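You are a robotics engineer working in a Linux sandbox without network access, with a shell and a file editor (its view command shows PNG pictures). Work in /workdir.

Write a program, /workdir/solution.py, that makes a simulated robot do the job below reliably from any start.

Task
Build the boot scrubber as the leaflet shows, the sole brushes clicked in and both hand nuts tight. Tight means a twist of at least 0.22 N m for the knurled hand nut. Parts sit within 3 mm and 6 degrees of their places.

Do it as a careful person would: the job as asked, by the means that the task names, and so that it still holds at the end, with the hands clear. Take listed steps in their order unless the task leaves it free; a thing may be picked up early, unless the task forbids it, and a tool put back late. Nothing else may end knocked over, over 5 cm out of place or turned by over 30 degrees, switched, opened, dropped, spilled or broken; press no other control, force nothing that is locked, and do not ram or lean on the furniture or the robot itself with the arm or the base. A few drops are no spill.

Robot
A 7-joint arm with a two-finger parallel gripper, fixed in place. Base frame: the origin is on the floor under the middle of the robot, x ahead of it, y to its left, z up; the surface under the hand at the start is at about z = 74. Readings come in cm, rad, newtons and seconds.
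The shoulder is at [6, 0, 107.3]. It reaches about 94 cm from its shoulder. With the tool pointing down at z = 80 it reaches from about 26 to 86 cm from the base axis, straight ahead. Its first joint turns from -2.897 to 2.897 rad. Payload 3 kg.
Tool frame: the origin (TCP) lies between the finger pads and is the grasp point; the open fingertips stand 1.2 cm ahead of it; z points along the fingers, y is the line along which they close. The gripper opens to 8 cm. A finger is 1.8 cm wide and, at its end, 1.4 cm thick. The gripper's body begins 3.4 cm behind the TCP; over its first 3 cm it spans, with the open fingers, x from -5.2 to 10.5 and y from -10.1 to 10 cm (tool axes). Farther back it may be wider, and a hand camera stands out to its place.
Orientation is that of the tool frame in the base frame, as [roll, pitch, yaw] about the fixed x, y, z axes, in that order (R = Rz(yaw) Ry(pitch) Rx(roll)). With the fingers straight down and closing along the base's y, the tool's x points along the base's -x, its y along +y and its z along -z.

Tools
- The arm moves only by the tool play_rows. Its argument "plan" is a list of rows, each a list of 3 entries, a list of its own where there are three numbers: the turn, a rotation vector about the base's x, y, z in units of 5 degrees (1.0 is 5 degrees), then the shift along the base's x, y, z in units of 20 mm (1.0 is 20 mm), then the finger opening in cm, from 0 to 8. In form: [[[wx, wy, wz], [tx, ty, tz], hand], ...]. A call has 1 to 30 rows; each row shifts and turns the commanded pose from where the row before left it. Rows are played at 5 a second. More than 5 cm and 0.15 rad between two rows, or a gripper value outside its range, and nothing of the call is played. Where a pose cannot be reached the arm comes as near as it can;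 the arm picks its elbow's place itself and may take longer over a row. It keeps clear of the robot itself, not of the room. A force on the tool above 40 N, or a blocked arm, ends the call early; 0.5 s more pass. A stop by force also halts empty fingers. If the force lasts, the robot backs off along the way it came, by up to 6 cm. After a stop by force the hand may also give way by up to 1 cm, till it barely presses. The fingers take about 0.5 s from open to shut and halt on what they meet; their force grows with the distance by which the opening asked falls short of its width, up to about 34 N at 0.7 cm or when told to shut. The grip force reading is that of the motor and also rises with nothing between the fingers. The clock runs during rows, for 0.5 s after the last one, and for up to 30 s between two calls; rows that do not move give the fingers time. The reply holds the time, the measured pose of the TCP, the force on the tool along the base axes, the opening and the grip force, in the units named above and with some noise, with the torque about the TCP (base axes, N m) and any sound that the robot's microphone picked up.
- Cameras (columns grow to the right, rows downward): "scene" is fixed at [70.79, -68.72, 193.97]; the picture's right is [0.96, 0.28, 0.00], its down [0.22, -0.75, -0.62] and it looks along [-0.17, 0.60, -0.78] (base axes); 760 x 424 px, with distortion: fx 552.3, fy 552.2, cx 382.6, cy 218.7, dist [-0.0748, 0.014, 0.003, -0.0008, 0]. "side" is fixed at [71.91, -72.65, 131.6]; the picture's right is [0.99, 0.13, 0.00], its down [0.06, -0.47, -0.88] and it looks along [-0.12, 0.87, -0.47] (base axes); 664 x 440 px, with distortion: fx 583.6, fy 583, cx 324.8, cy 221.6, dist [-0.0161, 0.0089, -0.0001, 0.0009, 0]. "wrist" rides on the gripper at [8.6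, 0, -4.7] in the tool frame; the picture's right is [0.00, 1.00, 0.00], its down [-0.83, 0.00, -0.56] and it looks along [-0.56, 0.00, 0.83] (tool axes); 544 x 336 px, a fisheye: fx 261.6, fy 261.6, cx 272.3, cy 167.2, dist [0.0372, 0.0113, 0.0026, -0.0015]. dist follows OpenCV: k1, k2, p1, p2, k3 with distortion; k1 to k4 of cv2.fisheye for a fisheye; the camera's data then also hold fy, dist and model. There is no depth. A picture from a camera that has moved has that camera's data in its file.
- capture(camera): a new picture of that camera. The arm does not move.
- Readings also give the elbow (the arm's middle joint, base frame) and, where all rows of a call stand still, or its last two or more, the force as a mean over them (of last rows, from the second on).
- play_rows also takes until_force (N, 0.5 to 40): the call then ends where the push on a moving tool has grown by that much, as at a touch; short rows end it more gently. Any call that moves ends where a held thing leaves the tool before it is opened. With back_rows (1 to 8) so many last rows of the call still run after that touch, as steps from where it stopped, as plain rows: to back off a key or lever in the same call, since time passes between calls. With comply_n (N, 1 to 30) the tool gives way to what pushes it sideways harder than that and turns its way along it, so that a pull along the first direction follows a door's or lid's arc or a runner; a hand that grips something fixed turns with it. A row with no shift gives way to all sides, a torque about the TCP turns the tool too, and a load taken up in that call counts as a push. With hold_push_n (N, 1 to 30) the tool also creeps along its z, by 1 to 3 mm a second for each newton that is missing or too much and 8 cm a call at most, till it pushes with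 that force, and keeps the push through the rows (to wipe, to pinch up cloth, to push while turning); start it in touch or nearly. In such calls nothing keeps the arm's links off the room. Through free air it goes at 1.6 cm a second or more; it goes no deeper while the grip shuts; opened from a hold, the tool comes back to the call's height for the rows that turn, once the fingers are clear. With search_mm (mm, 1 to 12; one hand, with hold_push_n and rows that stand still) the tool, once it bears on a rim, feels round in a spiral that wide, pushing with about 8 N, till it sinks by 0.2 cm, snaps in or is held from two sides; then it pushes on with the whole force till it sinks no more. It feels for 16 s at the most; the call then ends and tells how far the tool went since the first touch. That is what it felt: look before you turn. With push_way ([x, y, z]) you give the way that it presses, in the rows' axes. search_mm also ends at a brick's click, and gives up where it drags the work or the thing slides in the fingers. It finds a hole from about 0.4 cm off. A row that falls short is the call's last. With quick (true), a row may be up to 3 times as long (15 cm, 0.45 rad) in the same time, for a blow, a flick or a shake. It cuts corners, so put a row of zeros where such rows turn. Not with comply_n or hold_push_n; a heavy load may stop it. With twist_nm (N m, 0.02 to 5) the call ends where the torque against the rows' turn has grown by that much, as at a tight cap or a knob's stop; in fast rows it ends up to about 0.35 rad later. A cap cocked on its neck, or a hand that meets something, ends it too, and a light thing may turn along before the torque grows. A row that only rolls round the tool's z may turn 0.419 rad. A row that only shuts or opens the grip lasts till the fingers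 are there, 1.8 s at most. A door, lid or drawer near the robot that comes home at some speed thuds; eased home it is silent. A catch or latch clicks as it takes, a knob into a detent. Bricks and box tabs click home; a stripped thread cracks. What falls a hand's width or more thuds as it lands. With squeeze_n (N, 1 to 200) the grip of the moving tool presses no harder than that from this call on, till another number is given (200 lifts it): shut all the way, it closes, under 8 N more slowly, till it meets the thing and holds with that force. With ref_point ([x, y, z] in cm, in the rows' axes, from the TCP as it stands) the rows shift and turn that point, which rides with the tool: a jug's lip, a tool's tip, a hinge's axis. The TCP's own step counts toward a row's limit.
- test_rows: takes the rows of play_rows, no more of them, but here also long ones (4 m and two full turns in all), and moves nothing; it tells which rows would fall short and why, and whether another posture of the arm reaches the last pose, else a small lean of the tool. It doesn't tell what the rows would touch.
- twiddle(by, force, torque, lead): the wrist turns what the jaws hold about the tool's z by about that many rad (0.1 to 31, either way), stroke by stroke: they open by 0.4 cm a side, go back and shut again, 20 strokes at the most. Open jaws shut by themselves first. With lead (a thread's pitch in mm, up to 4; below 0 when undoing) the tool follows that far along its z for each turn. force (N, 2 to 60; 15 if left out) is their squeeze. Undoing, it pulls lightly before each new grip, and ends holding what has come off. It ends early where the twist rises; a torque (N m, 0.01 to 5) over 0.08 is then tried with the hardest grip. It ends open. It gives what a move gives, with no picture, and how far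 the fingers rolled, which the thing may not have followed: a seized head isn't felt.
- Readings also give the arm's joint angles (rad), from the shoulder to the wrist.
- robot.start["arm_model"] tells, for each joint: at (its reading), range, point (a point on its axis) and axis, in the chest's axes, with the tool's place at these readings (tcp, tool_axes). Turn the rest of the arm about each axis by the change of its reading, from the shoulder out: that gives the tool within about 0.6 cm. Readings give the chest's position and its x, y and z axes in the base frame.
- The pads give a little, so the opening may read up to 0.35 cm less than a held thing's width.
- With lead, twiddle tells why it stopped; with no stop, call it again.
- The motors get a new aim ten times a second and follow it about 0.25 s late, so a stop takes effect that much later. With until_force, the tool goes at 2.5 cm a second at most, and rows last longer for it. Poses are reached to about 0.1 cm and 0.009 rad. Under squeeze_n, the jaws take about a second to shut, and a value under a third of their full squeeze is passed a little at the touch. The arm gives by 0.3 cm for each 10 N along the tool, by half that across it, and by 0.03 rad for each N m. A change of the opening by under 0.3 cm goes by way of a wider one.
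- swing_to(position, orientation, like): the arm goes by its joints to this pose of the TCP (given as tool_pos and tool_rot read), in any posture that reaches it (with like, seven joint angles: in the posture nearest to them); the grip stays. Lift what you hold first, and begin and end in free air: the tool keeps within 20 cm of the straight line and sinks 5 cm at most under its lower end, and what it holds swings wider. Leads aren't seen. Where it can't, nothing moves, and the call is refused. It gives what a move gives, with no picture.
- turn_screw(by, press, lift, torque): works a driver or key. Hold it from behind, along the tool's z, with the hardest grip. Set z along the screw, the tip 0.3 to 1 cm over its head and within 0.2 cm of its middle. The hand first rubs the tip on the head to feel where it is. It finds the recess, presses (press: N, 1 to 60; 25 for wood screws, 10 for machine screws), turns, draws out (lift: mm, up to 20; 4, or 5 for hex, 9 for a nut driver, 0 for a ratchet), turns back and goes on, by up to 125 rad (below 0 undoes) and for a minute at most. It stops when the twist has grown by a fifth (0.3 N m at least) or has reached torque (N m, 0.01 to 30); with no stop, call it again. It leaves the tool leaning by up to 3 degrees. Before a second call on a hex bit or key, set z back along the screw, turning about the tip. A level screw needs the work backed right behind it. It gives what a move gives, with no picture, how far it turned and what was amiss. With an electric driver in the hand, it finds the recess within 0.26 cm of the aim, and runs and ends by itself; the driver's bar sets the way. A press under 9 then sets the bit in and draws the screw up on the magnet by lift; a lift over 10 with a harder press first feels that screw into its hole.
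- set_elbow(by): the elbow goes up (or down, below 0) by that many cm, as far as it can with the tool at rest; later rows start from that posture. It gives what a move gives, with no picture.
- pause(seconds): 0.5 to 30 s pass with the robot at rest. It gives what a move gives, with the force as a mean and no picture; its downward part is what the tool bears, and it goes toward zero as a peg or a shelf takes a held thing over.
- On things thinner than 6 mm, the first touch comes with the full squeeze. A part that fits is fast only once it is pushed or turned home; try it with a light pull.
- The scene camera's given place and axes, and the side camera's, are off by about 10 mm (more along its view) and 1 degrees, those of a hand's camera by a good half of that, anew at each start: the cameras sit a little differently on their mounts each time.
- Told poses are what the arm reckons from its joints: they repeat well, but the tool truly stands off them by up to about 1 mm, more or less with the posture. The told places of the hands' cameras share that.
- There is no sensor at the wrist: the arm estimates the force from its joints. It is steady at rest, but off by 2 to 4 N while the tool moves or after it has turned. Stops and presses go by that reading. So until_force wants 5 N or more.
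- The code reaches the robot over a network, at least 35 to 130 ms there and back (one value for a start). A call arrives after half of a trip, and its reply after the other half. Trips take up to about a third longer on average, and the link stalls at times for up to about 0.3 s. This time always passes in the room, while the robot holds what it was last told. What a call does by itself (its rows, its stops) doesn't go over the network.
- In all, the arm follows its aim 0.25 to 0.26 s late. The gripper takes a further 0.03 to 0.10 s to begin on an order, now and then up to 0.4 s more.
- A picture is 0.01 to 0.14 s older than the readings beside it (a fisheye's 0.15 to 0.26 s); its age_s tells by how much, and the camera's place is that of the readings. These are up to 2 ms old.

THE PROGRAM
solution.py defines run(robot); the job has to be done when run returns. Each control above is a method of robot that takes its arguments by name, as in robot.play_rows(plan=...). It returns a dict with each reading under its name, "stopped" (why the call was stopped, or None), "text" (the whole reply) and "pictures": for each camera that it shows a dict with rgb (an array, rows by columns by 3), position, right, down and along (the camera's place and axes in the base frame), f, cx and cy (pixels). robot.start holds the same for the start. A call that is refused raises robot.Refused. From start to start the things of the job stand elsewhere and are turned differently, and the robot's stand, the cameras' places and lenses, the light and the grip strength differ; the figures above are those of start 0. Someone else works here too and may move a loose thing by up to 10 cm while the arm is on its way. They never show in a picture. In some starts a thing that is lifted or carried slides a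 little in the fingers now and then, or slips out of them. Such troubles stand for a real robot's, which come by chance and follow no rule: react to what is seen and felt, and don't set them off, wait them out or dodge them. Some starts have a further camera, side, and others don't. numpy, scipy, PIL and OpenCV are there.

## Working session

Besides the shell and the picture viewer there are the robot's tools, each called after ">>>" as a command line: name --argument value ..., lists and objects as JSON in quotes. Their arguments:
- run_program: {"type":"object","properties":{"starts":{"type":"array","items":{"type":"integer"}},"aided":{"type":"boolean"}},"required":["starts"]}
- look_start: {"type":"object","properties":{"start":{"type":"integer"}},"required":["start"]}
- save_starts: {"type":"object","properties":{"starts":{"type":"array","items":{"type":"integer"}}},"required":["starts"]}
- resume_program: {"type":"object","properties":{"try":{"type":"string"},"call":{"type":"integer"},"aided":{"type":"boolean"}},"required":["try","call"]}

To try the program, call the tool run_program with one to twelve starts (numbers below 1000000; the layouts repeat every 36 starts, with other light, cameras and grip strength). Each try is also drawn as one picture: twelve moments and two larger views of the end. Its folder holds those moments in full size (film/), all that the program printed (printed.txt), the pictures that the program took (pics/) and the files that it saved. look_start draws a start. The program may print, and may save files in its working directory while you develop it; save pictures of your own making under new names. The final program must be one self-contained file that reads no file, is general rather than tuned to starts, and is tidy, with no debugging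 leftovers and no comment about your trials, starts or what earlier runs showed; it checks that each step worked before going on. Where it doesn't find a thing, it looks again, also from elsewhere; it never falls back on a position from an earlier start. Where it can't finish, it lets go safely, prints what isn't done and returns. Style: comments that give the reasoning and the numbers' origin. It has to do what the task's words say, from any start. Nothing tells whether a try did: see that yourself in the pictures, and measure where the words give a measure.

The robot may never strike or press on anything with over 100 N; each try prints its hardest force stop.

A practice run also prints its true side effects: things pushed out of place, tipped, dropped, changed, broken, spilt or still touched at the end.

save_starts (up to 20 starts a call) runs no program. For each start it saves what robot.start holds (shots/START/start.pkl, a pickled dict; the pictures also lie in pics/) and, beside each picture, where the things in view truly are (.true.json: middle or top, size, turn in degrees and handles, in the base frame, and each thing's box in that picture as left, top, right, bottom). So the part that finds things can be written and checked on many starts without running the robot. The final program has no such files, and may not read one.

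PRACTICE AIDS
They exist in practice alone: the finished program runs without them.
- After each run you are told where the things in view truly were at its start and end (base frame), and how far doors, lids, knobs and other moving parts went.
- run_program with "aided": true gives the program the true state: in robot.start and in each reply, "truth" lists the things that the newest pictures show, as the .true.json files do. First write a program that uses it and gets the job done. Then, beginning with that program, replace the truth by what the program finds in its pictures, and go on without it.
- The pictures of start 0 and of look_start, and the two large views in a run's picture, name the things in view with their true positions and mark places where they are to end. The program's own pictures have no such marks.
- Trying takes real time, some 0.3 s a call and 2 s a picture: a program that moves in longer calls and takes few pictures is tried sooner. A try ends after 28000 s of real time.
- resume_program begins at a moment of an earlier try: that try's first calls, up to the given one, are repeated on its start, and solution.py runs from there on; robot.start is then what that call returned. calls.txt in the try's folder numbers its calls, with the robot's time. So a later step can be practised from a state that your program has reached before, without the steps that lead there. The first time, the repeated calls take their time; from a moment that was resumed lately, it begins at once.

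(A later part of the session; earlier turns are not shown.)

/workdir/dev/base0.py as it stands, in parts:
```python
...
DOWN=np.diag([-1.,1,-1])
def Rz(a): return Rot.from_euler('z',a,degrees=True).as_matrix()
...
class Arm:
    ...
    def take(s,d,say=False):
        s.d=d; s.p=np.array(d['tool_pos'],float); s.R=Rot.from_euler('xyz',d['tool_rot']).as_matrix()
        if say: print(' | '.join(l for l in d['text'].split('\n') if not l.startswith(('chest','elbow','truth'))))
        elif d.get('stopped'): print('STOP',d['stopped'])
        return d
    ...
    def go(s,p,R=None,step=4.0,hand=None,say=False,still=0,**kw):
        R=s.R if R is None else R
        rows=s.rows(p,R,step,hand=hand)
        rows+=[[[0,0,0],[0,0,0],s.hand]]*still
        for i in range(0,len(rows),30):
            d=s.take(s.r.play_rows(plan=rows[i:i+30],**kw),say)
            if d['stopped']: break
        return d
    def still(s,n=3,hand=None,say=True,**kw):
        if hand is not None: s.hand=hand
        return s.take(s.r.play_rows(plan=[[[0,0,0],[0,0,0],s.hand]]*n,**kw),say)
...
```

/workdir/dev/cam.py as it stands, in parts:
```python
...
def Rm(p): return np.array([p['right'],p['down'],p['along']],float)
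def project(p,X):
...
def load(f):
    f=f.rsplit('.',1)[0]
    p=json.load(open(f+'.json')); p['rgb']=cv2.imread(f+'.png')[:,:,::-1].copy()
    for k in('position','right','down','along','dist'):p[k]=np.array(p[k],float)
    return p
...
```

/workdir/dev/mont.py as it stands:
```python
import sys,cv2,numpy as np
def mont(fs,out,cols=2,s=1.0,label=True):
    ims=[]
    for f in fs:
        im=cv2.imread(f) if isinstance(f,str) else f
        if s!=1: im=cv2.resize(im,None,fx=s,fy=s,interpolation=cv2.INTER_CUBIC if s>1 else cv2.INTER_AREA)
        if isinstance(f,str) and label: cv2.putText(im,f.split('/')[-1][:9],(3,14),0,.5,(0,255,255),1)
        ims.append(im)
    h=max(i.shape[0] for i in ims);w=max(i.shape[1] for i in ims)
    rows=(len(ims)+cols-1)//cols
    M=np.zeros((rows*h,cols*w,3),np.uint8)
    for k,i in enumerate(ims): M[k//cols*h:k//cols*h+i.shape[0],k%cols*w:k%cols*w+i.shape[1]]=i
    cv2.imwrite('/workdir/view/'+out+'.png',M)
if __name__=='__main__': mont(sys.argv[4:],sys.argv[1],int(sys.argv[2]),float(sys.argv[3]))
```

View /workdir/view/a.png

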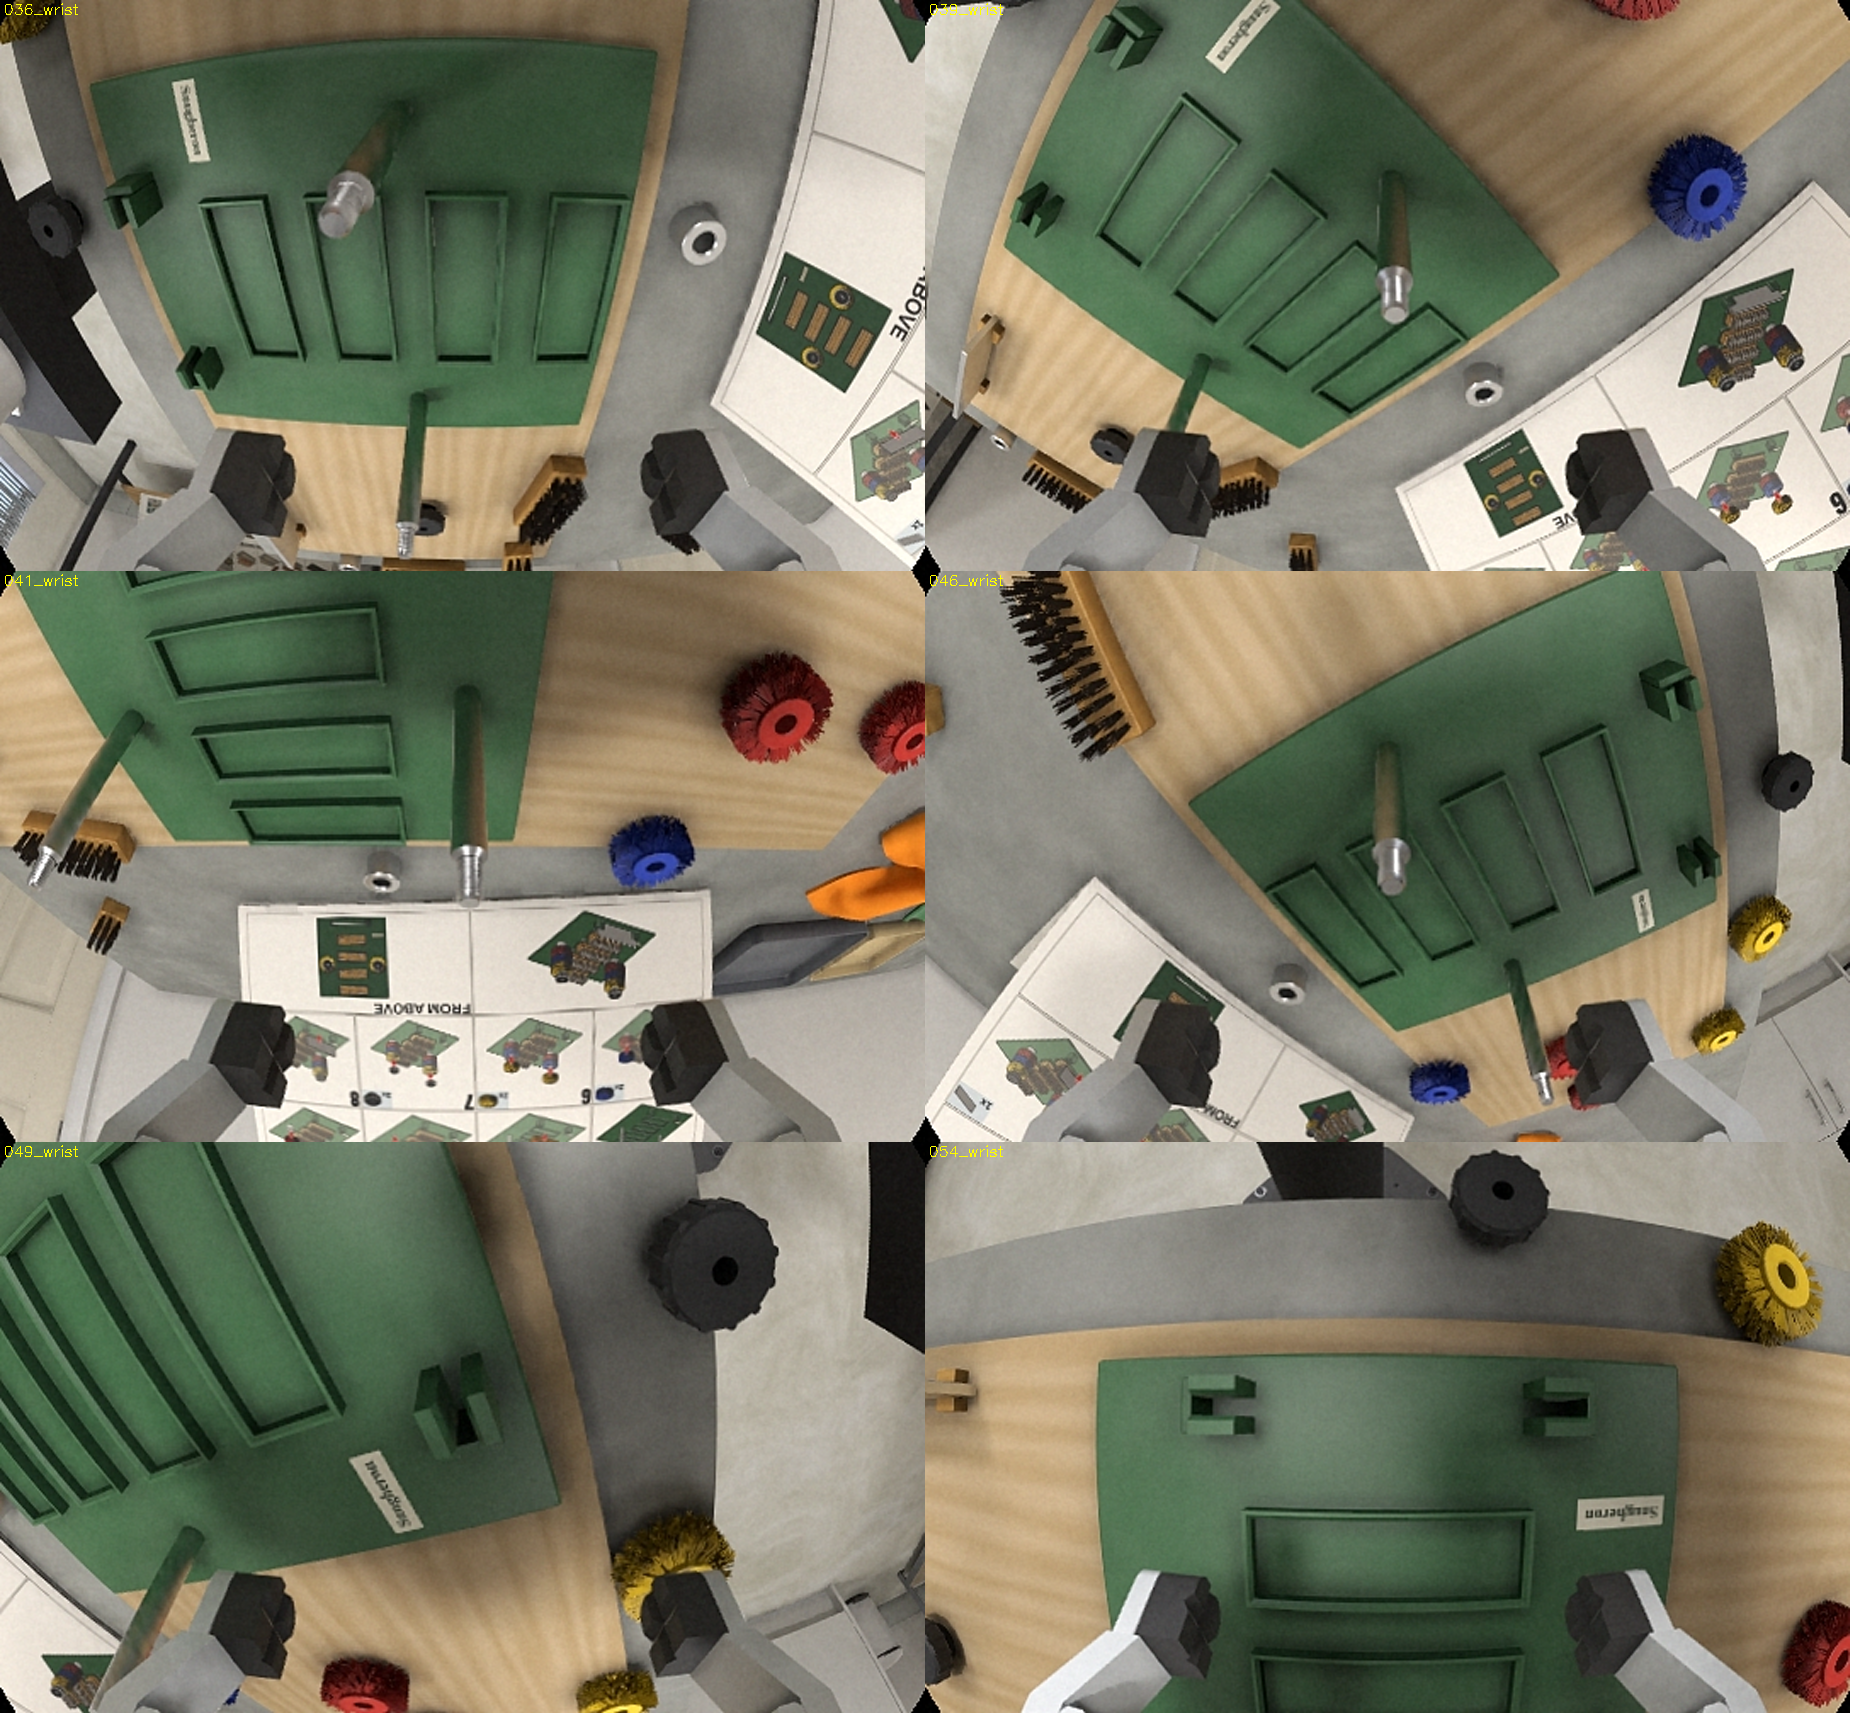

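View /workdir/view/b.png

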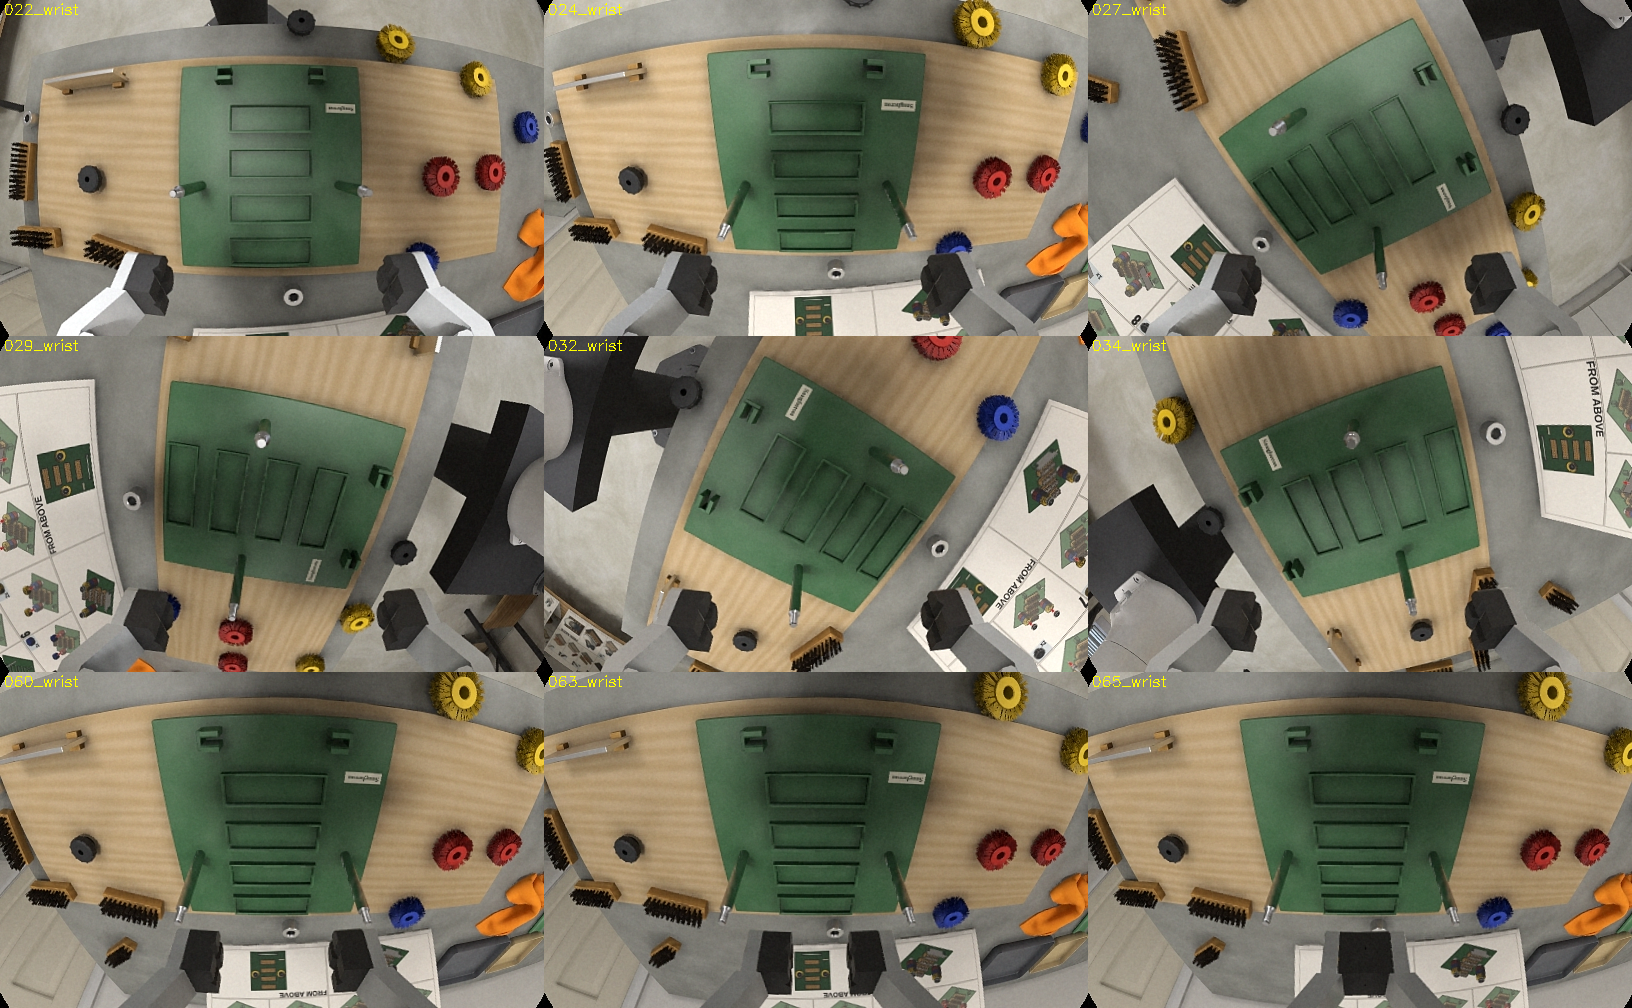

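```bash
cd /workdir/dev; cat > cal0.py <<'E'
from cam import *
from scipy.spatial.transform import Rotation as Rot
from scipy.optimize import least_squares
from scipy.ndimage import map_coordinates, gaussian_filter1d
def fix(p,m):
    q=dict(p); R=Rm(p); U,_,Vt=np.linalg.svd(R); R=U@Vt
    q['position']=p['position']+R.T@m[:3]
    q['right'],q['down'],q['along']=Rot.from_rotvec(m[3:6]).as_matrix().T@R
    return q
def P2W(X,g):
    c,s=np.cos(g[3]),np.sin(g[3]); return X@np.array([[c,s,0],[-s,c,0],[0,0,1]])+g[:3]
def outline():
    P=[];N=[]
    for sg in(-1,1):
        for y in np.arange(-12.5,12.6,.5): P.append([12*sg,y,0]);N.append([sg,0,0])
        for x in np.arange(-11,11.1,.5):
            if sg>0 and abs(x)<6.5: continue
            P.append([x,13.5*sg,0]);N.append([0,sg,0])
    return np.array(P,float),np.array(N,float)
def measure(p,x,w):
    q=fix(p,x[:6]); g=x[6:10]; P,N=outline()
    W=P2W(P,g); Nw=P2W(P+N,g)-W
    facing=((q['position']-W)*Nw).sum(1)>0
    Pz=P.copy(); Pz[:,2]=np.where(facing,0,x[10])
    T=np.cross(N,[0,0,1.])
    u=project(q,P2W(Pz,g)); t=project(q,P2W(Pz+.1*T,g))-u; o=project(q,P2W(Pz+.1*N,g))-u
    n=np.c_[-t[:,1],t[:,0]]; n/=np.linalg.norm(n,axis=1)[:,None]; n*=np.sign((n*o).sum(1))[:,None]
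    s=np.arange(-w-4,w+4.01,.25); xy=u[:,None]+n[:,None]*s[None,:,None]
    im=p['rgb'].astype(np.float32)
    pr=cv2.remap(im,xy[...,0].astype(np.float32),xy[...,1].astype(np.float32),cv2.INTER_LINEAR)
    L=pr@[.5,.4,.1]; d=gaussian_filter1d(L,2.5,axis=1,order=1)*4
    gr=(pr[...,1]-pr[...,0])/(pr[...,1]+pr[...,0]+10)
    ok=(np.roll(gr,10,1)>.05)&(np.roll(gr,-10,1)<-.04)&(abs(s)<=w)
    k=np.argmax(d*ok,1).clip(1,len(s)-2); i=np.arange(len(k))
    a,b,c=d[i,k-1],d[i,k],d[i,k+1]
    off=s[k]+.25*np.clip(.5*(a-c)/(a-2*b+c-1e-9),-1,1)
    good=ok[i,k]&(b>5)&(b>=a)&(b>=c)&(u[:,0]>8)&(u[:,0]<536)&(u[:,1]>8)&(u[:,1]<328)
    return P[good],facing[good],(u+n*off[:,None])[good],n[good]
def calib(ps,g0,thick=.6,free_t=True,zs=10):
    x=np.r_[np.zeros(6),g0,thick,0]
    for w in(14,6,2,1.5):
        M=[measure(p,x,w) for p in ps]
        def res(x,split=False):
            r=[]
            for p,(P,f,q,n) in zip(ps,M):
                P=P.copy();P[:,2]=np.where(f,0,x[10])
                r.append(((project(fix(p,x[:6]),P2W(P,x[6:10]))-q)*n).sum(1)+x[11])
            if split: return r
            return np.concatenate(r+[[(x[10]-thick)*(1 if free_t else 1000),(x[8]-74.6)/zs]])
        S=least_squares(res,x,loss='soft_l1',f_scale=.4); x=S.x
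    print('rms',[(len(r),round(float(np.sqrt(np.mean(r**2))),2)) for r in res(x,True)])
    print('mount',x[:3].round(3),np.degrees(x[3:6]).round(3),'plate',x[6:9].round(3),np.degrees(x[9]).round(3),'thick %.3f bias %.2f'%(x[10],x[11]))
    return x
if __name__=='__main__':
    ps=[load(f'../runs/005_start15/pics/{n:03d}_wrist.png') for n in(22,24,27,29,32,34,36,39,41,43,46,49,54,65)]
    g=[50.5,9,74.6,-np.pi/2]
    x=calib(ps,g); np.save('x15.npy',x)
    calib(ps[:6],g); calib(ps[6:],g); calib(ps[::2],g); calib(ps[1::2],g)
E
python3 cal0.py
```

```text
rms [(161, 0.33), (154, 0.3), (164, 0.19), (156, 0.26), (163, 0.23), (156, 0.28), (148, 0.22), (125, 0.32), (79, 0.29), (80, 0.17), (144, 0.19), (52, 0.39), (85, 0.31), (135, 0.32)]
mount [-0.265  0.078  0.764] [-0.056  0.616 -0.234] plate [50.488  9.11  74.883] -90.006 thick 0.194 bias 0.06
rms [(161, 0.18), (154, 0.24), (164, 0.17), (156, 0.26), (163, 0.26), (154, 0.3)]
mount [-0.305 -0.011  0.816] [-0.119  0.706 -0.546] plate [50.477  9.104 74.351] -89.659 thick 0.539 bias 0.41
rms [(149, 0.23), (124, 0.26), (80, 0.29), (80, 0.21), (144, 0.19), (54, 0.29), (84, 0.26), (138, 0.28)]
mount [-0.238  0.091  0.755] [-0.008  0.554 -0.21 ] plate [50.481  9.123 74.762] -90.049 thick 0.329 bias -0.01
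rms [(161, 0.28), (164, 0.2), (164, 0.26), (149, 0.23), (80, 0.19), (144, 0.18), (85, 0.32)]
mount [-0.297  0.093  0.777] [-0.025  0.668 -0.274] plate [50.494  9.106 74.934] -89.953 thick 0.135 bias 0.06
rms [(154, 0.25), (158, 0.38), (156, 0.25), (127, 0.33), (81, 0.2), (55, 0.31), (138, 0.3)]
mount [-0.237  0.136  0.665] [-0.052  0.553 -0.159] plate [50.473  9.107 74.706] -90.08 thick 0.510 bias -0.08
```

```bash
cd /workdir/dev; cat > meas.py <<'E'
from cal0 import *
from mont import mont
x=np.load('x15.npy'); g=x[6:10].copy(); g[2]=0
L=lambda n: fix(load(f'../runs/005_start15/pics/{n:03d}_wrist.png'),x[:6])
def W2P(X): 
    c,s=np.cos(g[3]),np.sin(g[3]); return (X-g[:3])@np.array([[c,s,0],[-s,c,0],[0,0,1]]).T
off={36:(0,0),39:(925,0),41:(0,571),46:(925,571),49:(0,1142),54:(925,1142)}
def T(name,*obs):
    print(name,W2P(tri([(L(n),(np.array([u,v])-off[n]+.5)/1.7-.5) for n,u,v in obs])).round(2))
if __name__=='__main__':
  T('tipL',(36,335,222),(39,1394,313),(41,470,901),(46,1546,1100))
  T('tipR',(36,404,553),(46,1392,883),(41,35,882))
  T('shL',(36,350,192),(39,1395,280),(41,470,852),(46,1541,1076))
  T('label a',(36,171,82),(49,423,1526),(54,1663,1496))
  T('label b',(36,209,161),(49,350,1457),(54,1577,1530),(39,1222,72))
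  T('pocket1 outer',(36,200,200),(49,344,1414),(54,1532,1511),(39,1184,93))
  T('pocket1 outer2',(36,304,361),(54,1246,1609),(39,1139,269))
  T('slot outer top',(36,122,226),(49,438,1460),(54,1594,1434),(39,1116,70))
  def rect(n,x0,x1,y0,y1,z,ppc=60):
    X,Y=np.meshgrid(np.arange(x0,x1,1/ppc),np.arange(y0,y1,1/ppc))
    p=L(n); m=project(p,P2W(np.stack([X,Y,X*0+z],-1),g)).astype(np.float32)
    im=cv2.remap(p['rgb'],m[...,0],m[...,1],cv2.INTER_CUBIC)[:,:,::-1].copy(); im=cv2.convertScaleAbs(im,alpha=1.7)
    for a in range(int(np.ceil(x0)),int(x1)+1):
        for b in range(int(np.ceil(y0)),int(y1)+1): cv2.circle(im,(int((a-x0)*ppc),int((b-y0)*ppc)),1,(0,0,255),-1)
    return im
  mont([rect(54,-8,8,-14,-9,77.0),rect(54,-8,8,-8,-3,75.6)],'a',1)
  mont([rect(36,-7,7,-8,15,75.6,35),rect(22,-7,7,-8,15,75.6,35)],'b',2)
E
python3 meas.py
```

```text
tipL [-8.8   2.52 85.69]
tipR [ 8.74  2.47 85.6 ]
shL [-8.85  2.48 84.04]
label a [-11.2   -8.09  75.26]
label b [-7.2  -6.96 75.28]
pocket1 outer [-5.3 -7.8 75.6]
pocket1 outer2 [ 5.14 -4.22 75.84]
slot outer top [ -5.72 -10.55  78.74]
```

View /workdir/view/a.png

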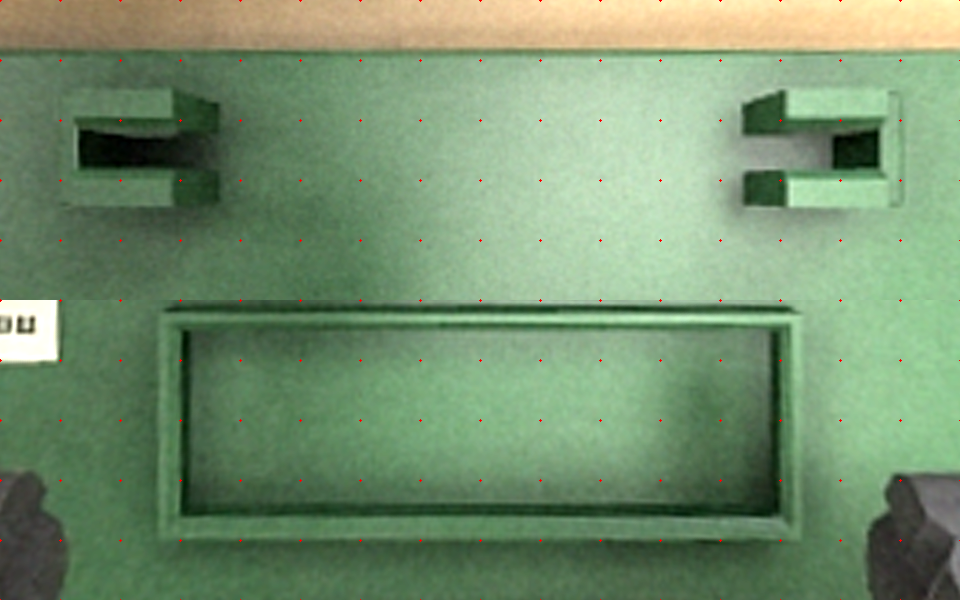

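View /workdir/view/b.png

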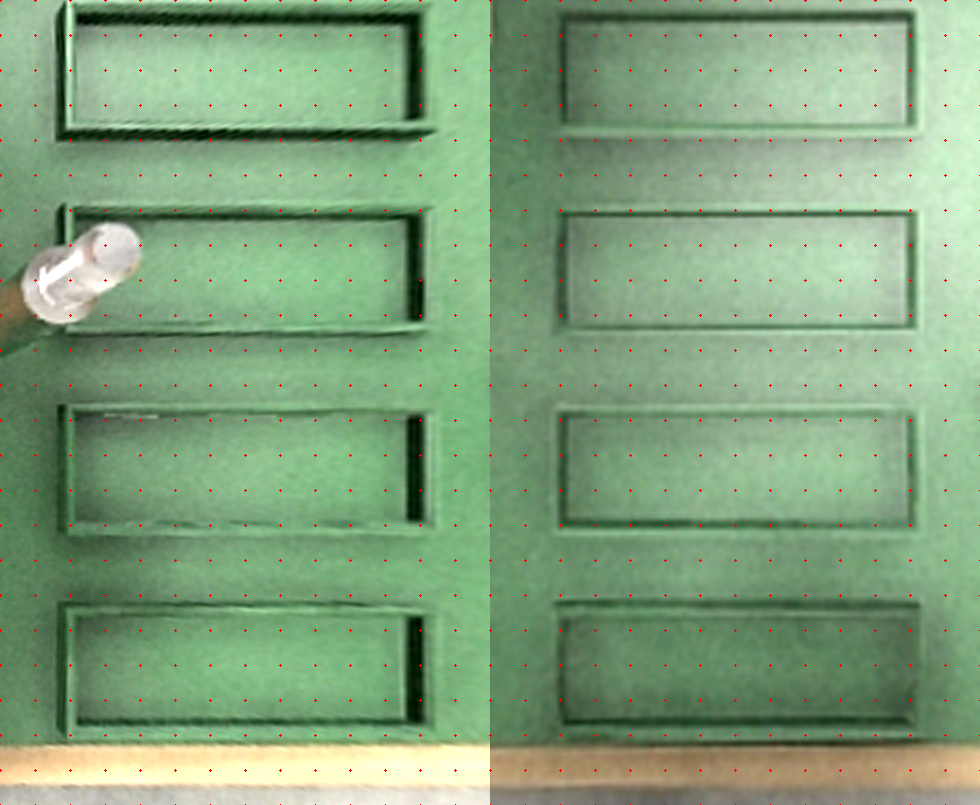

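```bash
cd /workdir; sed -i "s/('chest','elbow','truth')/('chest','elbow','truth','joint')/" dev/base0.py
cat dev/base0.py > solution.py; cat >> solution.py <<'E'
def W(x,y,z): return np.array([50.49+y,9.1-x,z])
def run(robot):
    a=Arm(robot)
    def pick(p,yaw,op):
        R=Rz(yaw)@DOWN
        a.go([p[0],p[1],92],R,hand=op)
        a.go(np.array(p)+[0,0,3],R)
        a.go(p,R,step=1,say=True)
        a.still(4,hand=0)
        a.go([p[0],p[1],92],R,say=True,still=2)
        robot.capture(camera='wrist')
    def up(op):
        a.still(3,hand=op); a.go([a.p[0],a.p[1],92])
    print('== brush')
    pick([63,-12.45,74.6+2.0],77,5.5)
    R=Rz(90)@DOWN
    a.go(W(0,-.33,92),R); a.go(W(0,-.33,78.8),R,say=True,still=2); robot.capture(camera='wrist'); robot.capture(camera='side')
    a.go(W(0,-.33,76.8),R,step=.2,until_force=6,say=True)
    for f in (10,20,30): a.still(6,hold_push_n=f)
    robot.capture(camera='wrist')
    up(4.2)
    print('== sleeve')
    pick([68.1,12.1,74+1.7],90,5)
    R=DOWN
    a.go(W(-8.8,2.5,92),R); a.go(W(-8.8,2.5,88.5),R,say=True,still=2); robot.capture(camera='wrist')
    a.go(W(-8.8,2.5,84),R,step=.4,until_force=6,say=True); robot.capture(camera='wrist')
    up(5)
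    for p,low in (([52.1,33.5,74.6+2],83.5),([64.5,30.6,74.6+2],83.5),([36.7,42,74.6+2],83.8)):
        print('== ring')
        pick(p,0,8)
        a.go(W(-8.8,2.5,92),R); a.go(W(-8.8,2.5,88.7),R,say=True,still=2); robot.capture(camera='wrist')
        a.go(W(-8.8,2.5,low),R,step=.4,until_force=6,say=True); robot.capture(camera='wrist')
        up(8)
    print('== nut')
    pick([52.3,-16.8,74.6+1.8],0,6)
    a.go(W(-8.8,2.5,92),R); a.go(W(-8.8,2.5,88.6),R,say=True,still=2); robot.capture(camera='wrist')
    a.go(W(-8.8,2.5,86),R,step=.15,until_force=5,say=True); robot.capture(camera='wrist')
    for i in range(3):
        d=a.take(robot.twiddle(by=20,force=15,torque=.3,lead=1.25),True); a.hand=d['opening']
        robot.capture(camera='wrist')
    up(6)
    print('== bar')
    pick([38,-18,74.6+3.6],0,3)
    a.go(W(0,-11.5,92),R); a.go(W(0,-11.5,82),R,say=True,still=2); robot.capture(camera='wrist')
    a.go(W(0,-11.5,78.3),R,step=.25,until_force=6,say=True); robot.capture(camera='wrist')
    up(3)
    robot.capture(camera='wrist');robot.capture(camera='side')
E
```

```text
(no output)
```

>>> run_program --starts '[15]' --aided true

```text
start 15: the program ran to its end; ended at 304 s after 103 calls; force stops 1, the hardest at 59 N; side effects: none; picture: runs/006_start15/film.png
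truly, at the start (base frame, cm): spacer sleeve middle [42.4, -31.7, 75.0], turned -145.0 degrees; bristle ring middle [51.6, 43.9, 75.8], turned -120.0 degrees; bristle ring middle [64.5, 30.5, 75.8], turned 79.0 degrees; bristle ring middle [36.7, 41.9, 75.8], turned 149.0 degrees; spacer sleeve middle [68.1, 12.0, 75.0], turned 162.0 degrees; bristle ring middle [52.1, 33.4, 75.8], turned 8.0 degrees; bristle ring middle [43.6, 55.1, 75.2], turned -87.0 degrees; bristle ring middle [32.7, 27.2, 75.5], turned -46.0 degrees; mud bar middle [38.0, -18.0, 76.8], turned -90.0 degrees; sole brush middle [79.3, -22.2, 75.9], turned -49.0 degrees; sole brush middle [62.0, -29.5, 76.5], turned -87.0 degrees; sole brush middle [51.2, -32.6, 75.9], turned 173.0 degrees; sole brush middle [63.0, -12.5, 76.5], turned 77.0 degrees; knurled hand nut middle [52.3, -16.8, 75.6], turned -114.0 degrees; knurled hand nut middle [30.6, 13.3, 75.0], turned 36.0 degrees; boot scrubber plate middle [50.5, 9.0, 80.3], turned -90.0 degrees
truly, at the end (base frame, cm): spacer sleeve middle [42.4, -31.7, 75.0], turned -145.0 degrees; bristle ring middle [51.6, 43.9, 75.8], turned -120.0 degrees; bristle ring middle [53.1, 17.8, 81.0], turned 79.0 degrees; bristle ring middle [53.0, 17.8, 83.3], turned 148.0 degrees; spacer sleeve middle [53.0, 17.8, 76.4], turned 72.0 degrees; bristle ring middle [53.1, 17.8, 78.6], turned 6.0 degrees; bristle ring middle [43.6, 55.1, 75.2], turned -87.0 degrees; bristle ring middle [32.7, 27.2, 75.5], turned -46.0 degrees; mud bar middle [38.0, -18.0, 76.8], turned -90.0 degrees; sole brush middle [79.3, -22.2, 75.9], turned -49.0 degrees; sole brush middle [62.0, -29.5, 76.5], turned -87.0 degrees; sole brush middle [51.2, -32.6, 75.9], turned 173.0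 degrees; sole brush middle [50.2, 9.0, 77.3], turned 90.0 degrees; knurled hand nut middle [53.0, 17.8, 85.6], turned 100.0 degrees; knurled hand nut middle [30.6, 13.3, 75.0], turned 36.0 degrees; boot scrubber plate middle [50.5, 9.0, 80.3], turned -90.0 degrees
 0.0 | fingers rolled: 17.802 | strokes: 7
clock: 235.8 | tool_pos: [53.04, 17.77, 87.08] | tool_rot: [-3.136, -0.017, 1.015] | contact_force: [4.4, -4.7, -7.4] | mean force: [4.21, -4.54, -7.46] | wrist_torque: [0.07, 0.74, -0.32] | opening: 5.54 | grasp_force: 0.1 | fingers rolled: 15.708 | strokes: 6
clock: 283.2 | tool_pos: [53.04, 17.81, 86.95] | tool_rot: [-3.138, 0.016, -1.663] | contact_force: [-3.2, 2.1, 6.0] | mean force: [-3.27, 2.28, 6.15] | wrist_torque: [-0.03, -0.49, 0.44] | opening: 5.54 | grasp_force: 0.1 | fingers rolled: 6.789 | strokes: 5 | stopped: the twist at the wrist rose to the torque asked for
clock: 284.5 | tool_pos: [53.04, 17.81, 86.95] | tool_rot: [-3.138, 0.016, -1.663] | contact_force: [-3.0, 2.1, 6.0] | mean force: [-3.13, 2.18, 6.03] | wrist_torque: [-0.04, -0.48, 0.43] | opening: 6.05 | grasp_force: 0.0
== bar
clock: 290.9 | tool_pos: [38.36, -18.15, 80.51] | tool_rot: [-3.14, 0.01, 3.14] | contact_force: [1.3, -0.9, 2.5] | wrist_torque: [0.01, 0.1, 0.04] | opening: 3.05 | grasp_force: 0.1 | stops so far: 1, the hardest at 59 N | stopped in row 4: the force on the tool passed its limit at 59 N (the readings are from after the stop); the commanded pose is now the measured one
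clock: 292.4 | tool_pos: [38.36, -18.08, 80.34] | tool_rot: [3.142, 0.005, 3.141] | contact_force: [-0.4, -0.4, -0.2] | mean force: [-0.28, -0.44, 1.2] | wrist_torque: [0.06, -0.11, 0.12] | opening: 0.0 | grasp_force: 17.3 | stops so far: 1, the hardest at 59 N
clock: 294.0 | tool_pos: [37.96, -18.02, 91.94] | tool_rot: [-3.141, 0.007, 3.141] | contact_force: [0.0, -0.9, -0.1] | mean force: [-0.49, -0.7, 0.32] | wrist_torque: [0.15, -0.01, -0.04] | opening: 0.0 | grasp_force: 17.9 | stops so far: 1, the hardest at 59 N
clock: 297.7 | tool_pos: [39.02, 9.06, 82.02] | tool_rot: [-3.14, 0.002, 3.141] | contact_force: [0.0, -0.7, 0.3] | mean force: [0.07, -0.58, -0.23] | wrist_torque: [0.02, -0.06, 0.12] | opening: 0.0 | grasp_force: 17.8 | stops so far: 1, the hardest at 59 N
clock: 301.4 | tool_pos: [39.07, 9.08, 78.26] | tool_rot: [3.136, -0.004, 3.141] | contact_force: [0.0, 0.1, 0.0] | wrist_torque: [-0.18, -0.02, 0.01] | opening: 0.0 | grasp_force: 17.6 | stops so far: 1, the hardest at 59 N
clock: 302.8 | tool_pos: [39.05, 9.09, 78.27] | tool_rot: [3.136, -0.004, 3.141] | contact_force: [0.1, -0.2, -0.1] | mean force: [0.02, -0.05, -0.05] | wrist_torque: [-0.17, -0.02, 0.03] | opening: 3.0 | grasp_force: 0.1 | stops so far: 1, the hardest at 59 N
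```

```bash
cd /workdir; cat > dev/pr.sh <<'E'
sed -e 's/tool_pos/p/;s/tool_rot/r/;s/contact_force/F/;s/wrist_torque/T/;s/grasp_force/g/;s/opening/o/;s/mean force/mF/;s/clock: //;s/, /,/g;s/: /:/g' "$@"
E
sh dev/pr.sh runs/006_start15/printed.txt
```

```text
== brush
5.4 | p:[62.97,-12.42,76.65] | r:[3.14,-0.007,-1.799] | F:[-2.6,3.7,7.7] | T:[-0.15,-0.49,0.54] | o:5.5 | g:0.1
7.0 | p:[62.97,-12.41,76.61] | r:[3.14,-0.005,-1.799] | F:[-2.7,2.8,7.3] | mF:[-2.62,3.04,7.37] | T:[-0.06,-0.53,0.46] | o:2.93 | g:26.4
8.8 | p:[62.96,-12.46,92.03] | r:[3.14,0.002,-1.791] | F:[-3.2,2.1,4.9] | mF:[-3.59,2.43,5.6] | T:[0.11,-0.5,0.21] | o:2.93 | g:26.2
12.6 | p:[50.16,9.04,78.82] | r:[3.138,0.0,-1.567] | F:[-3.6,2.9,6.1] | mF:[-3.32,3.26,5.99] | T:[-0.11,-0.63,0.47] | o:2.93 | g:25.5
15.3 | p:[50.2,9.09,77.43] | r:[3.14,-0.002,-1.567] | F:[-1.0,0.2,-1.1] | T:[-0.12,-0.14,-0.09] | o:2.93 | g:26.1 | heard:snap | stopped in row 10:the force on the tool changed by as much as was asked; the commanded pose now lies on the row's line,as far along as the tool got
17.1 | p:[50.21,9.09,77.43] | r:[3.14,-0.002,-1.567] | F:[-4.0,-0.2,8.4] | mF:[-4.17,-0.37,8.8] | T:[-0.16,-0.06,-0.13] | o:2.93 | g:25.8
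18.8 | p:[50.21,9.09,77.41] | r:[3.14,0.002,-1.567] | F:[-7.0,-1.6,18.5] | mF:[-7.05,-1.52,18.54] | T:[-0.08,-0.03,-0.1] | o:2.93 | g:25.9
20.6 | p:[50.24,9.09,77.35] | r:[-3.142,0.0,-1.567] | F:[-10.4,-2.6,29.2] | mF:[-10.06,-2.44,28.12] | T:[-0.12,-0.04,-0.07] | o:2.93 | g:26.3
22.6 | p:[50.25,9.11,77.36] | r:[3.14,0.0,-1.567] | F:[-0.3,0.8,0.5] | mF:[-0.46,0.62,0.76] | T:[-0.08,-0.14,-0.11] | o:4.22 | g:0.1 | heard:pop
== sleeve
28.4 | p:[68.1,12.13,75.87] | r:[-3.131,0.003,-1.574] | F:[-1.8,0.0,8.1] | T:[0.04,-0.47,-0.14] | o:5.02 | g:0.0
30.1 | p:[67.96,12.13,75.86] | r:[3.14,-0.002,-1.574] | F:[-4.4,-0.7,7.1] | mF:[-4.39,-0.4,7.5] | T:[0.09,-0.06,-0.01] | o:2.45 | g:25.7
32.1 | p:[68.19,12.01,91.79] | r:[-3.137,-0.002,-1.568] | F:[-0.3,0.0,-0.4] | mF:[-0.48,0.05,-0.32] | T:[0.0,0.09,0.07] | o:2.45 | g:26.7
36.3 | p:[53.02,17.86,88.53] | r:[-3.138,0.009,-3.138] | F:[2.7,-4.0,-7.8] | mF:[3.28,-3.71,-7.93] | T:[-0.03,0.57,-0.42] | o:2.45 | g:25.5
39.6 | p:[53.14,17.81,84.17] | r:[3.141,0.0,3.132] | F:[3.8,0.0,0.1] | T:[-0.13,0.06,0.07] | o:2.45 | g:26.1 | stopped in row 12:the force on the tool changed by as much as was asked; the commanded pose now lies on the row's line,as far along as the tool got
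41.1 | p:[53.0,17.82,84.26] | r:[3.141,0.0,3.132] | F:[0.8,1.3,0.3] | mF:[1.5,1.17,0.27] | T:[-0.07,-0.02,0.06] | o:5.04 | g:0.0
== ring
46.2 | p:[52.07,33.49,76.57] | r:[-3.14,0.005,3.138] | F:[0.1,1.8,0.7] | T:[0.08,0.05,0.15] | o:7.99 | g:0.0
47.7 | p:[52.06,33.48,76.57] | r:[-3.14,0.005,3.138] | F:[0.2,2.0,0.5] | mF:[0.13,2.0,0.54] | T:[0.07,0.1,0.14] | o:5.69 | g:25.9
49.5 | p:[52.06,33.49,92.06] | r:[-3.14,0.005,3.138] | F:[0.7,2.1,-0.3] | mF:[0.65,1.89,0.38] | T:[0.01,-0.08,0.09] | o:5.69 | g:26.0
52.1 | p:[53.02,17.93,88.73] | r:[-3.137,0.002,-3.14] | F:[0.4,2.6,-0.3] | mF:[0.87,2.2,-0.44] | T:[-0.08,0.06,0.19] | o:5.69 | g:25.3
54.5 | p:[53.04,17.82,86.1] | r:[-3.138,0.002,-3.14] | F:[-0.3,-1.5,1.7] | T:[0.06,0.0,-0.11] | o:5.69 | g:26.5 | stopped in row 9:the force on the tool changed by as much as was asked; the commanded pose now lies on the row's line,as far along as the tool got
56.0 | p:[53.08,17.88,86.12] | r:[3.138,-0.003,-3.14] | F:[0.4,-0.7,1.4] | mF:[0.34,-0.81,1.42] | T:[0.09,-0.03,-0.13] | o:7.97 | g:0.1
== ring
61.2 | p:[64.43,30.59,76.58] | r:[3.142,0.0,-3.14] | F:[-0.1,-0.9,1.0] | T:[0.18,-0.14,-0.12] | o:7.97 | g:0.0
62.8 | p:[64.42,30.59,76.58] | r:[3.14,0.0,-3.14] | F:[0.4,-0.8,0.4] | mF:[0.24,-1.02,0.62] | T:[0.14,-0.12,-0.08] | o:5.64 | g:26.1
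64.6 | p:[64.56,30.54,92.02] | r:[3.14,0.0,-3.14] | F:[0.5,-1.6,1.0] | mF:[-0.19,-1.81,1.18] | T:[0.27,-0.07,0.04] | o:5.64 | g:25.8
67.6 | p:[53.05,17.91,88.69] | r:[-3.138,0.007,3.137] | F:[0.5,-0.7,1.2] | mF:[0.64,-0.85,0.75] | T:[0.18,-0.05,-0.03] | o:5.64 | g:25.9
69.8 | p:[53.0,17.83,86.14] | r:[3.138,0.0,3.138] | F:[-1.4,0.6,0.9] | T:[-0.3,-0.03,0.02] | o:5.64 | g:25.6 | stopped in row 8:the force on the tool changed by as much as was asked; the commanded pose now lies on the row's line,as far along as the tool got
71.3 | p:[53.06,17.89,86.16] | r:[3.138,0.0,3.138] | F:[-1.3,1.1,-0.2] | mF:[-1.31,0.99,0.18] | T:[-0.27,-0.18,-0.02] | o:7.99 | g:0.0
== ring
77.2 | p:[36.75,41.94,76.62] | r:[-3.141,0.0,-3.138] | F:[-0.6,-0.6,-0.5] | T:[-0.04,0.01,0.06] | o:7.99 | g:0.1
78.8 | p:[36.75,41.94,76.61] | r:[3.14,0.0,-3.138] | F:[-0.7,-0.8,-0.5] | mF:[-0.71,-0.71,-0.44] | T:[-0.01,0.01,0.03] | o:5.74 | g:25.5
80.5 | p:[36.69,42.02,92.08] | r:[3.136,0.003,3.136] | F:[1.0,-0.1,-1.8] | mF:[0.35,-0.37,-1.25] | T:[-0.22,0.1,-0.2] | o:5.74 | g:25.8
83.9 | p:[52.97,17.94,88.71] | r:[-3.136,0.0,-3.136] | F:[0.2,-1.5,-0.5] | mF:[0.32,-1.42,-1.5] | T:[0.06,-0.02,0.04] | o:5.74 | g:25.7
87.4 | p:[53.02,17.83,84.18] | r:[3.14,0.002,-3.138] | F:[0.0,-2.9,1.8] | T:[-0.18,-0.04,-0.19] | o:5.74 | g:26.0 | stopped in row 13:the force on the tool changed by as much as was asked; the commanded pose now lies on the row's line,as far along as the tool got
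88.9 | p:[52.97,17.91,84.17] | r:[3.14,0.002,-3.138] | F:[-1.0,0.3,0.2] | mF:[-0.8,-0.11,0.34] | T:[-0.05,-0.15,-0.27] | o:7.99 | g:0.1
== nut
94.7 | p:[52.29,-16.81,76.46] | r:[-3.14,0.0,-3.136] | F:[-0.2,0.5,0.0] | T:[-0.01,0.15,-0.16] | o:6.0 | g:0.1
96.3 | p:[52.28,-16.77,76.42] | r:[3.141,0.0,-3.136] | F:[0.3,1.1,0.4] | mF:[0.12,1.15,0.16] | T:[-0.12,0.16,-0.19] | o:3.72 | g:26.0
98.1 | p:[52.3,-16.85,92.03] | r:[3.141,-0.005,3.136] | F:[-0.5,0.9,-0.2] | mF:[-0.75,1.15,0.37] | T:[-0.06,-0.1,-0.28] | o:3.72 | g:26.3
101.7 | p:[52.92,17.89,88.58] | r:[3.141,0.009,-3.14] | F:[-0.3,1.6,-0.3] | mF:[-0.1,1.75,-0.81] | T:[-0.11,0.14,-0.17] | o:3.72 | g:26.2
104.2 | p:[52.99,17.87,87.62] | r:[3.135,0.004,-3.14] | F:[0.5,-2.1,0.9] | T:[0.1,0.0,0.04] | o:3.72 | g:26.1 | stopped in row 9:the force on the tool changed by as much as was asked; the commanded pose now lies on the row's line,as far along as the tool got
170.7 | p:[53.08,17.81,87.32] | r:[-3.134,-0.01,1.031] | F:[4.9,-4.3,-7.5] | mF:[4.72,-4.48,-7.46] | T:[0.13,0.87,-0.43] | o:5.74 | g:0.0 | fingers rolled:17.802 | strokes:7
235.8 | p:[53.04,17.77,87.08] | r:[-3.136,-0.017,1.015] | F:[4.4,-4.7,-7.4] | mF:[4.21,-4.54,-7.46] | T:[0.07,0.74,-0.32] | o:5.54 | g:0.1 | fingers rolled:15.708 | strokes:6
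283.2 | p:[53.04,17.81,86.95] | r:[-3.138,0.016,-1.663] | F:[-3.2,2.1,6.0] | mF:[-3.27,2.28,6.15] | T:[-0.03,-0.49,0.44] | o:5.54 | g:0.1 | fingers rolled:6.789 | strokes:5 | stopped:the twist at the wrist rose to the torque asked for
284.5 | p:[53.04,17.81,86.95] | r:[-3.138,0.016,-1.663] | F:[-3.0,2.1,6.0] | mF:[-3.13,2.18,6.03] | T:[-0.04,-0.48,0.43] | o:6.05 | g:0.0
== bar
290.9 | p:[38.36,-18.15,80.51] | r:[-3.14,0.01,3.14] | F:[1.3,-0.9,2.5] | T:[0.01,0.1,0.04] | o:3.05 | g:0.1 | stops so far:1,the hardest at 59 N | stopped in row 4:the force on the tool passed its limit at 59 N (the readings are from after the stop); the commanded pose is now the measured one
292.4 | p:[38.36,-18.08,80.34] | r:[3.142,0.005,3.141] | F:[-0.4,-0.4,-0.2] | mF:[-0.28,-0.44,1.2] | T:[0.06,-0.11,0.12] | o:0.0 | g:17.3 | stops so far:1,the hardest at 59 N
294.0 | p:[37.96,-18.02,91.94] | r:[-3.141,0.007,3.141] | F:[0.0,-0.9,-0.1] | mF:[-0.49,-0.7,0.32] | T:[0.15,-0.01,-0.04] | o:0.0 | g:17.9 | stops so far:1,the hardest at 59 N
297.7 | p:[39.02,9.06,82.02] | r:[-3.14,0.002,3.141] | F:[0.0,-0.7,0.3] | mF:[0.07,-0.58,-0.23] | T:[0.02,-0.06,0.12] | o:0.0 | g:17.8 | stops so far:1,the hardest at 59 N
301.4 | p:[39.07,9.08,78.26] | r:[3.136,-0.004,3.141] | F:[0.0,0.1,0.0] | T:[-0.18,-0.02,0.01] | o:0.0 | g:17.6 | stops so far:1,the hardest at 59 N
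302.8 | p:[39.05,9.09,78.27] | r:[3.136,-0.004,3.141] | F:[0.1,-0.2,-0.1] | mF:[0.02,-0.05,-0.05] | T:[-0.17,-0.02,0.03] | o:3.0 | g:0.1 | stops so far:1,the hardest at 59 N
```

```bash
cd /workdir/dev; head -20 ../runs/006_start15/calls.txt | tr '\n' ';'; grep -n twiddle -B4 ../runs/006_start15/calls.txt | tr '\n' ';'; F=($(ls ../runs/006_start15/pics/*wrist.png)); python3 mont.py a 3 1.1 ${F[1]} ${F[2]} ${F[3]} ${F[4]} ${F[5]} ${F[6]} ${F[8]} ${F[9]} ${F[15]} ${F[17]} ${F[18]} ${F[21]}
```

```text
1 2.7 s play_rows;2 4.0 s play_rows;3 5.4 s play_rows;4 7.0 s play_rows;5 8.8 s play_rows;6 8.8 s capture;7 10.8 s play_rows;8 12.6 s play_rows;9 12.7 s capture;10 12.7 s capture;11 15.3 s play_rows;12 17.1 s play_rows;13 18.8 s play_rows;14 20.6 s play_rows;15 20.7 s capture;16 22.6 s play_rows;17 23.9 s play_rows;18 25.5 s play_rows;19 26.9 s play_rows;20 28.4 s play_rows;77-77 101.7 s play_rows;78-78 101.8 s capture;79-79 104.2 s play_rows;80-80 104.3 s capture;81:81 170.7 s twiddle;82-82 170.8 s capture;83:83 235.8 s twiddle;84-84 235.9 s capture;85:85 283.2 s twiddle;
```

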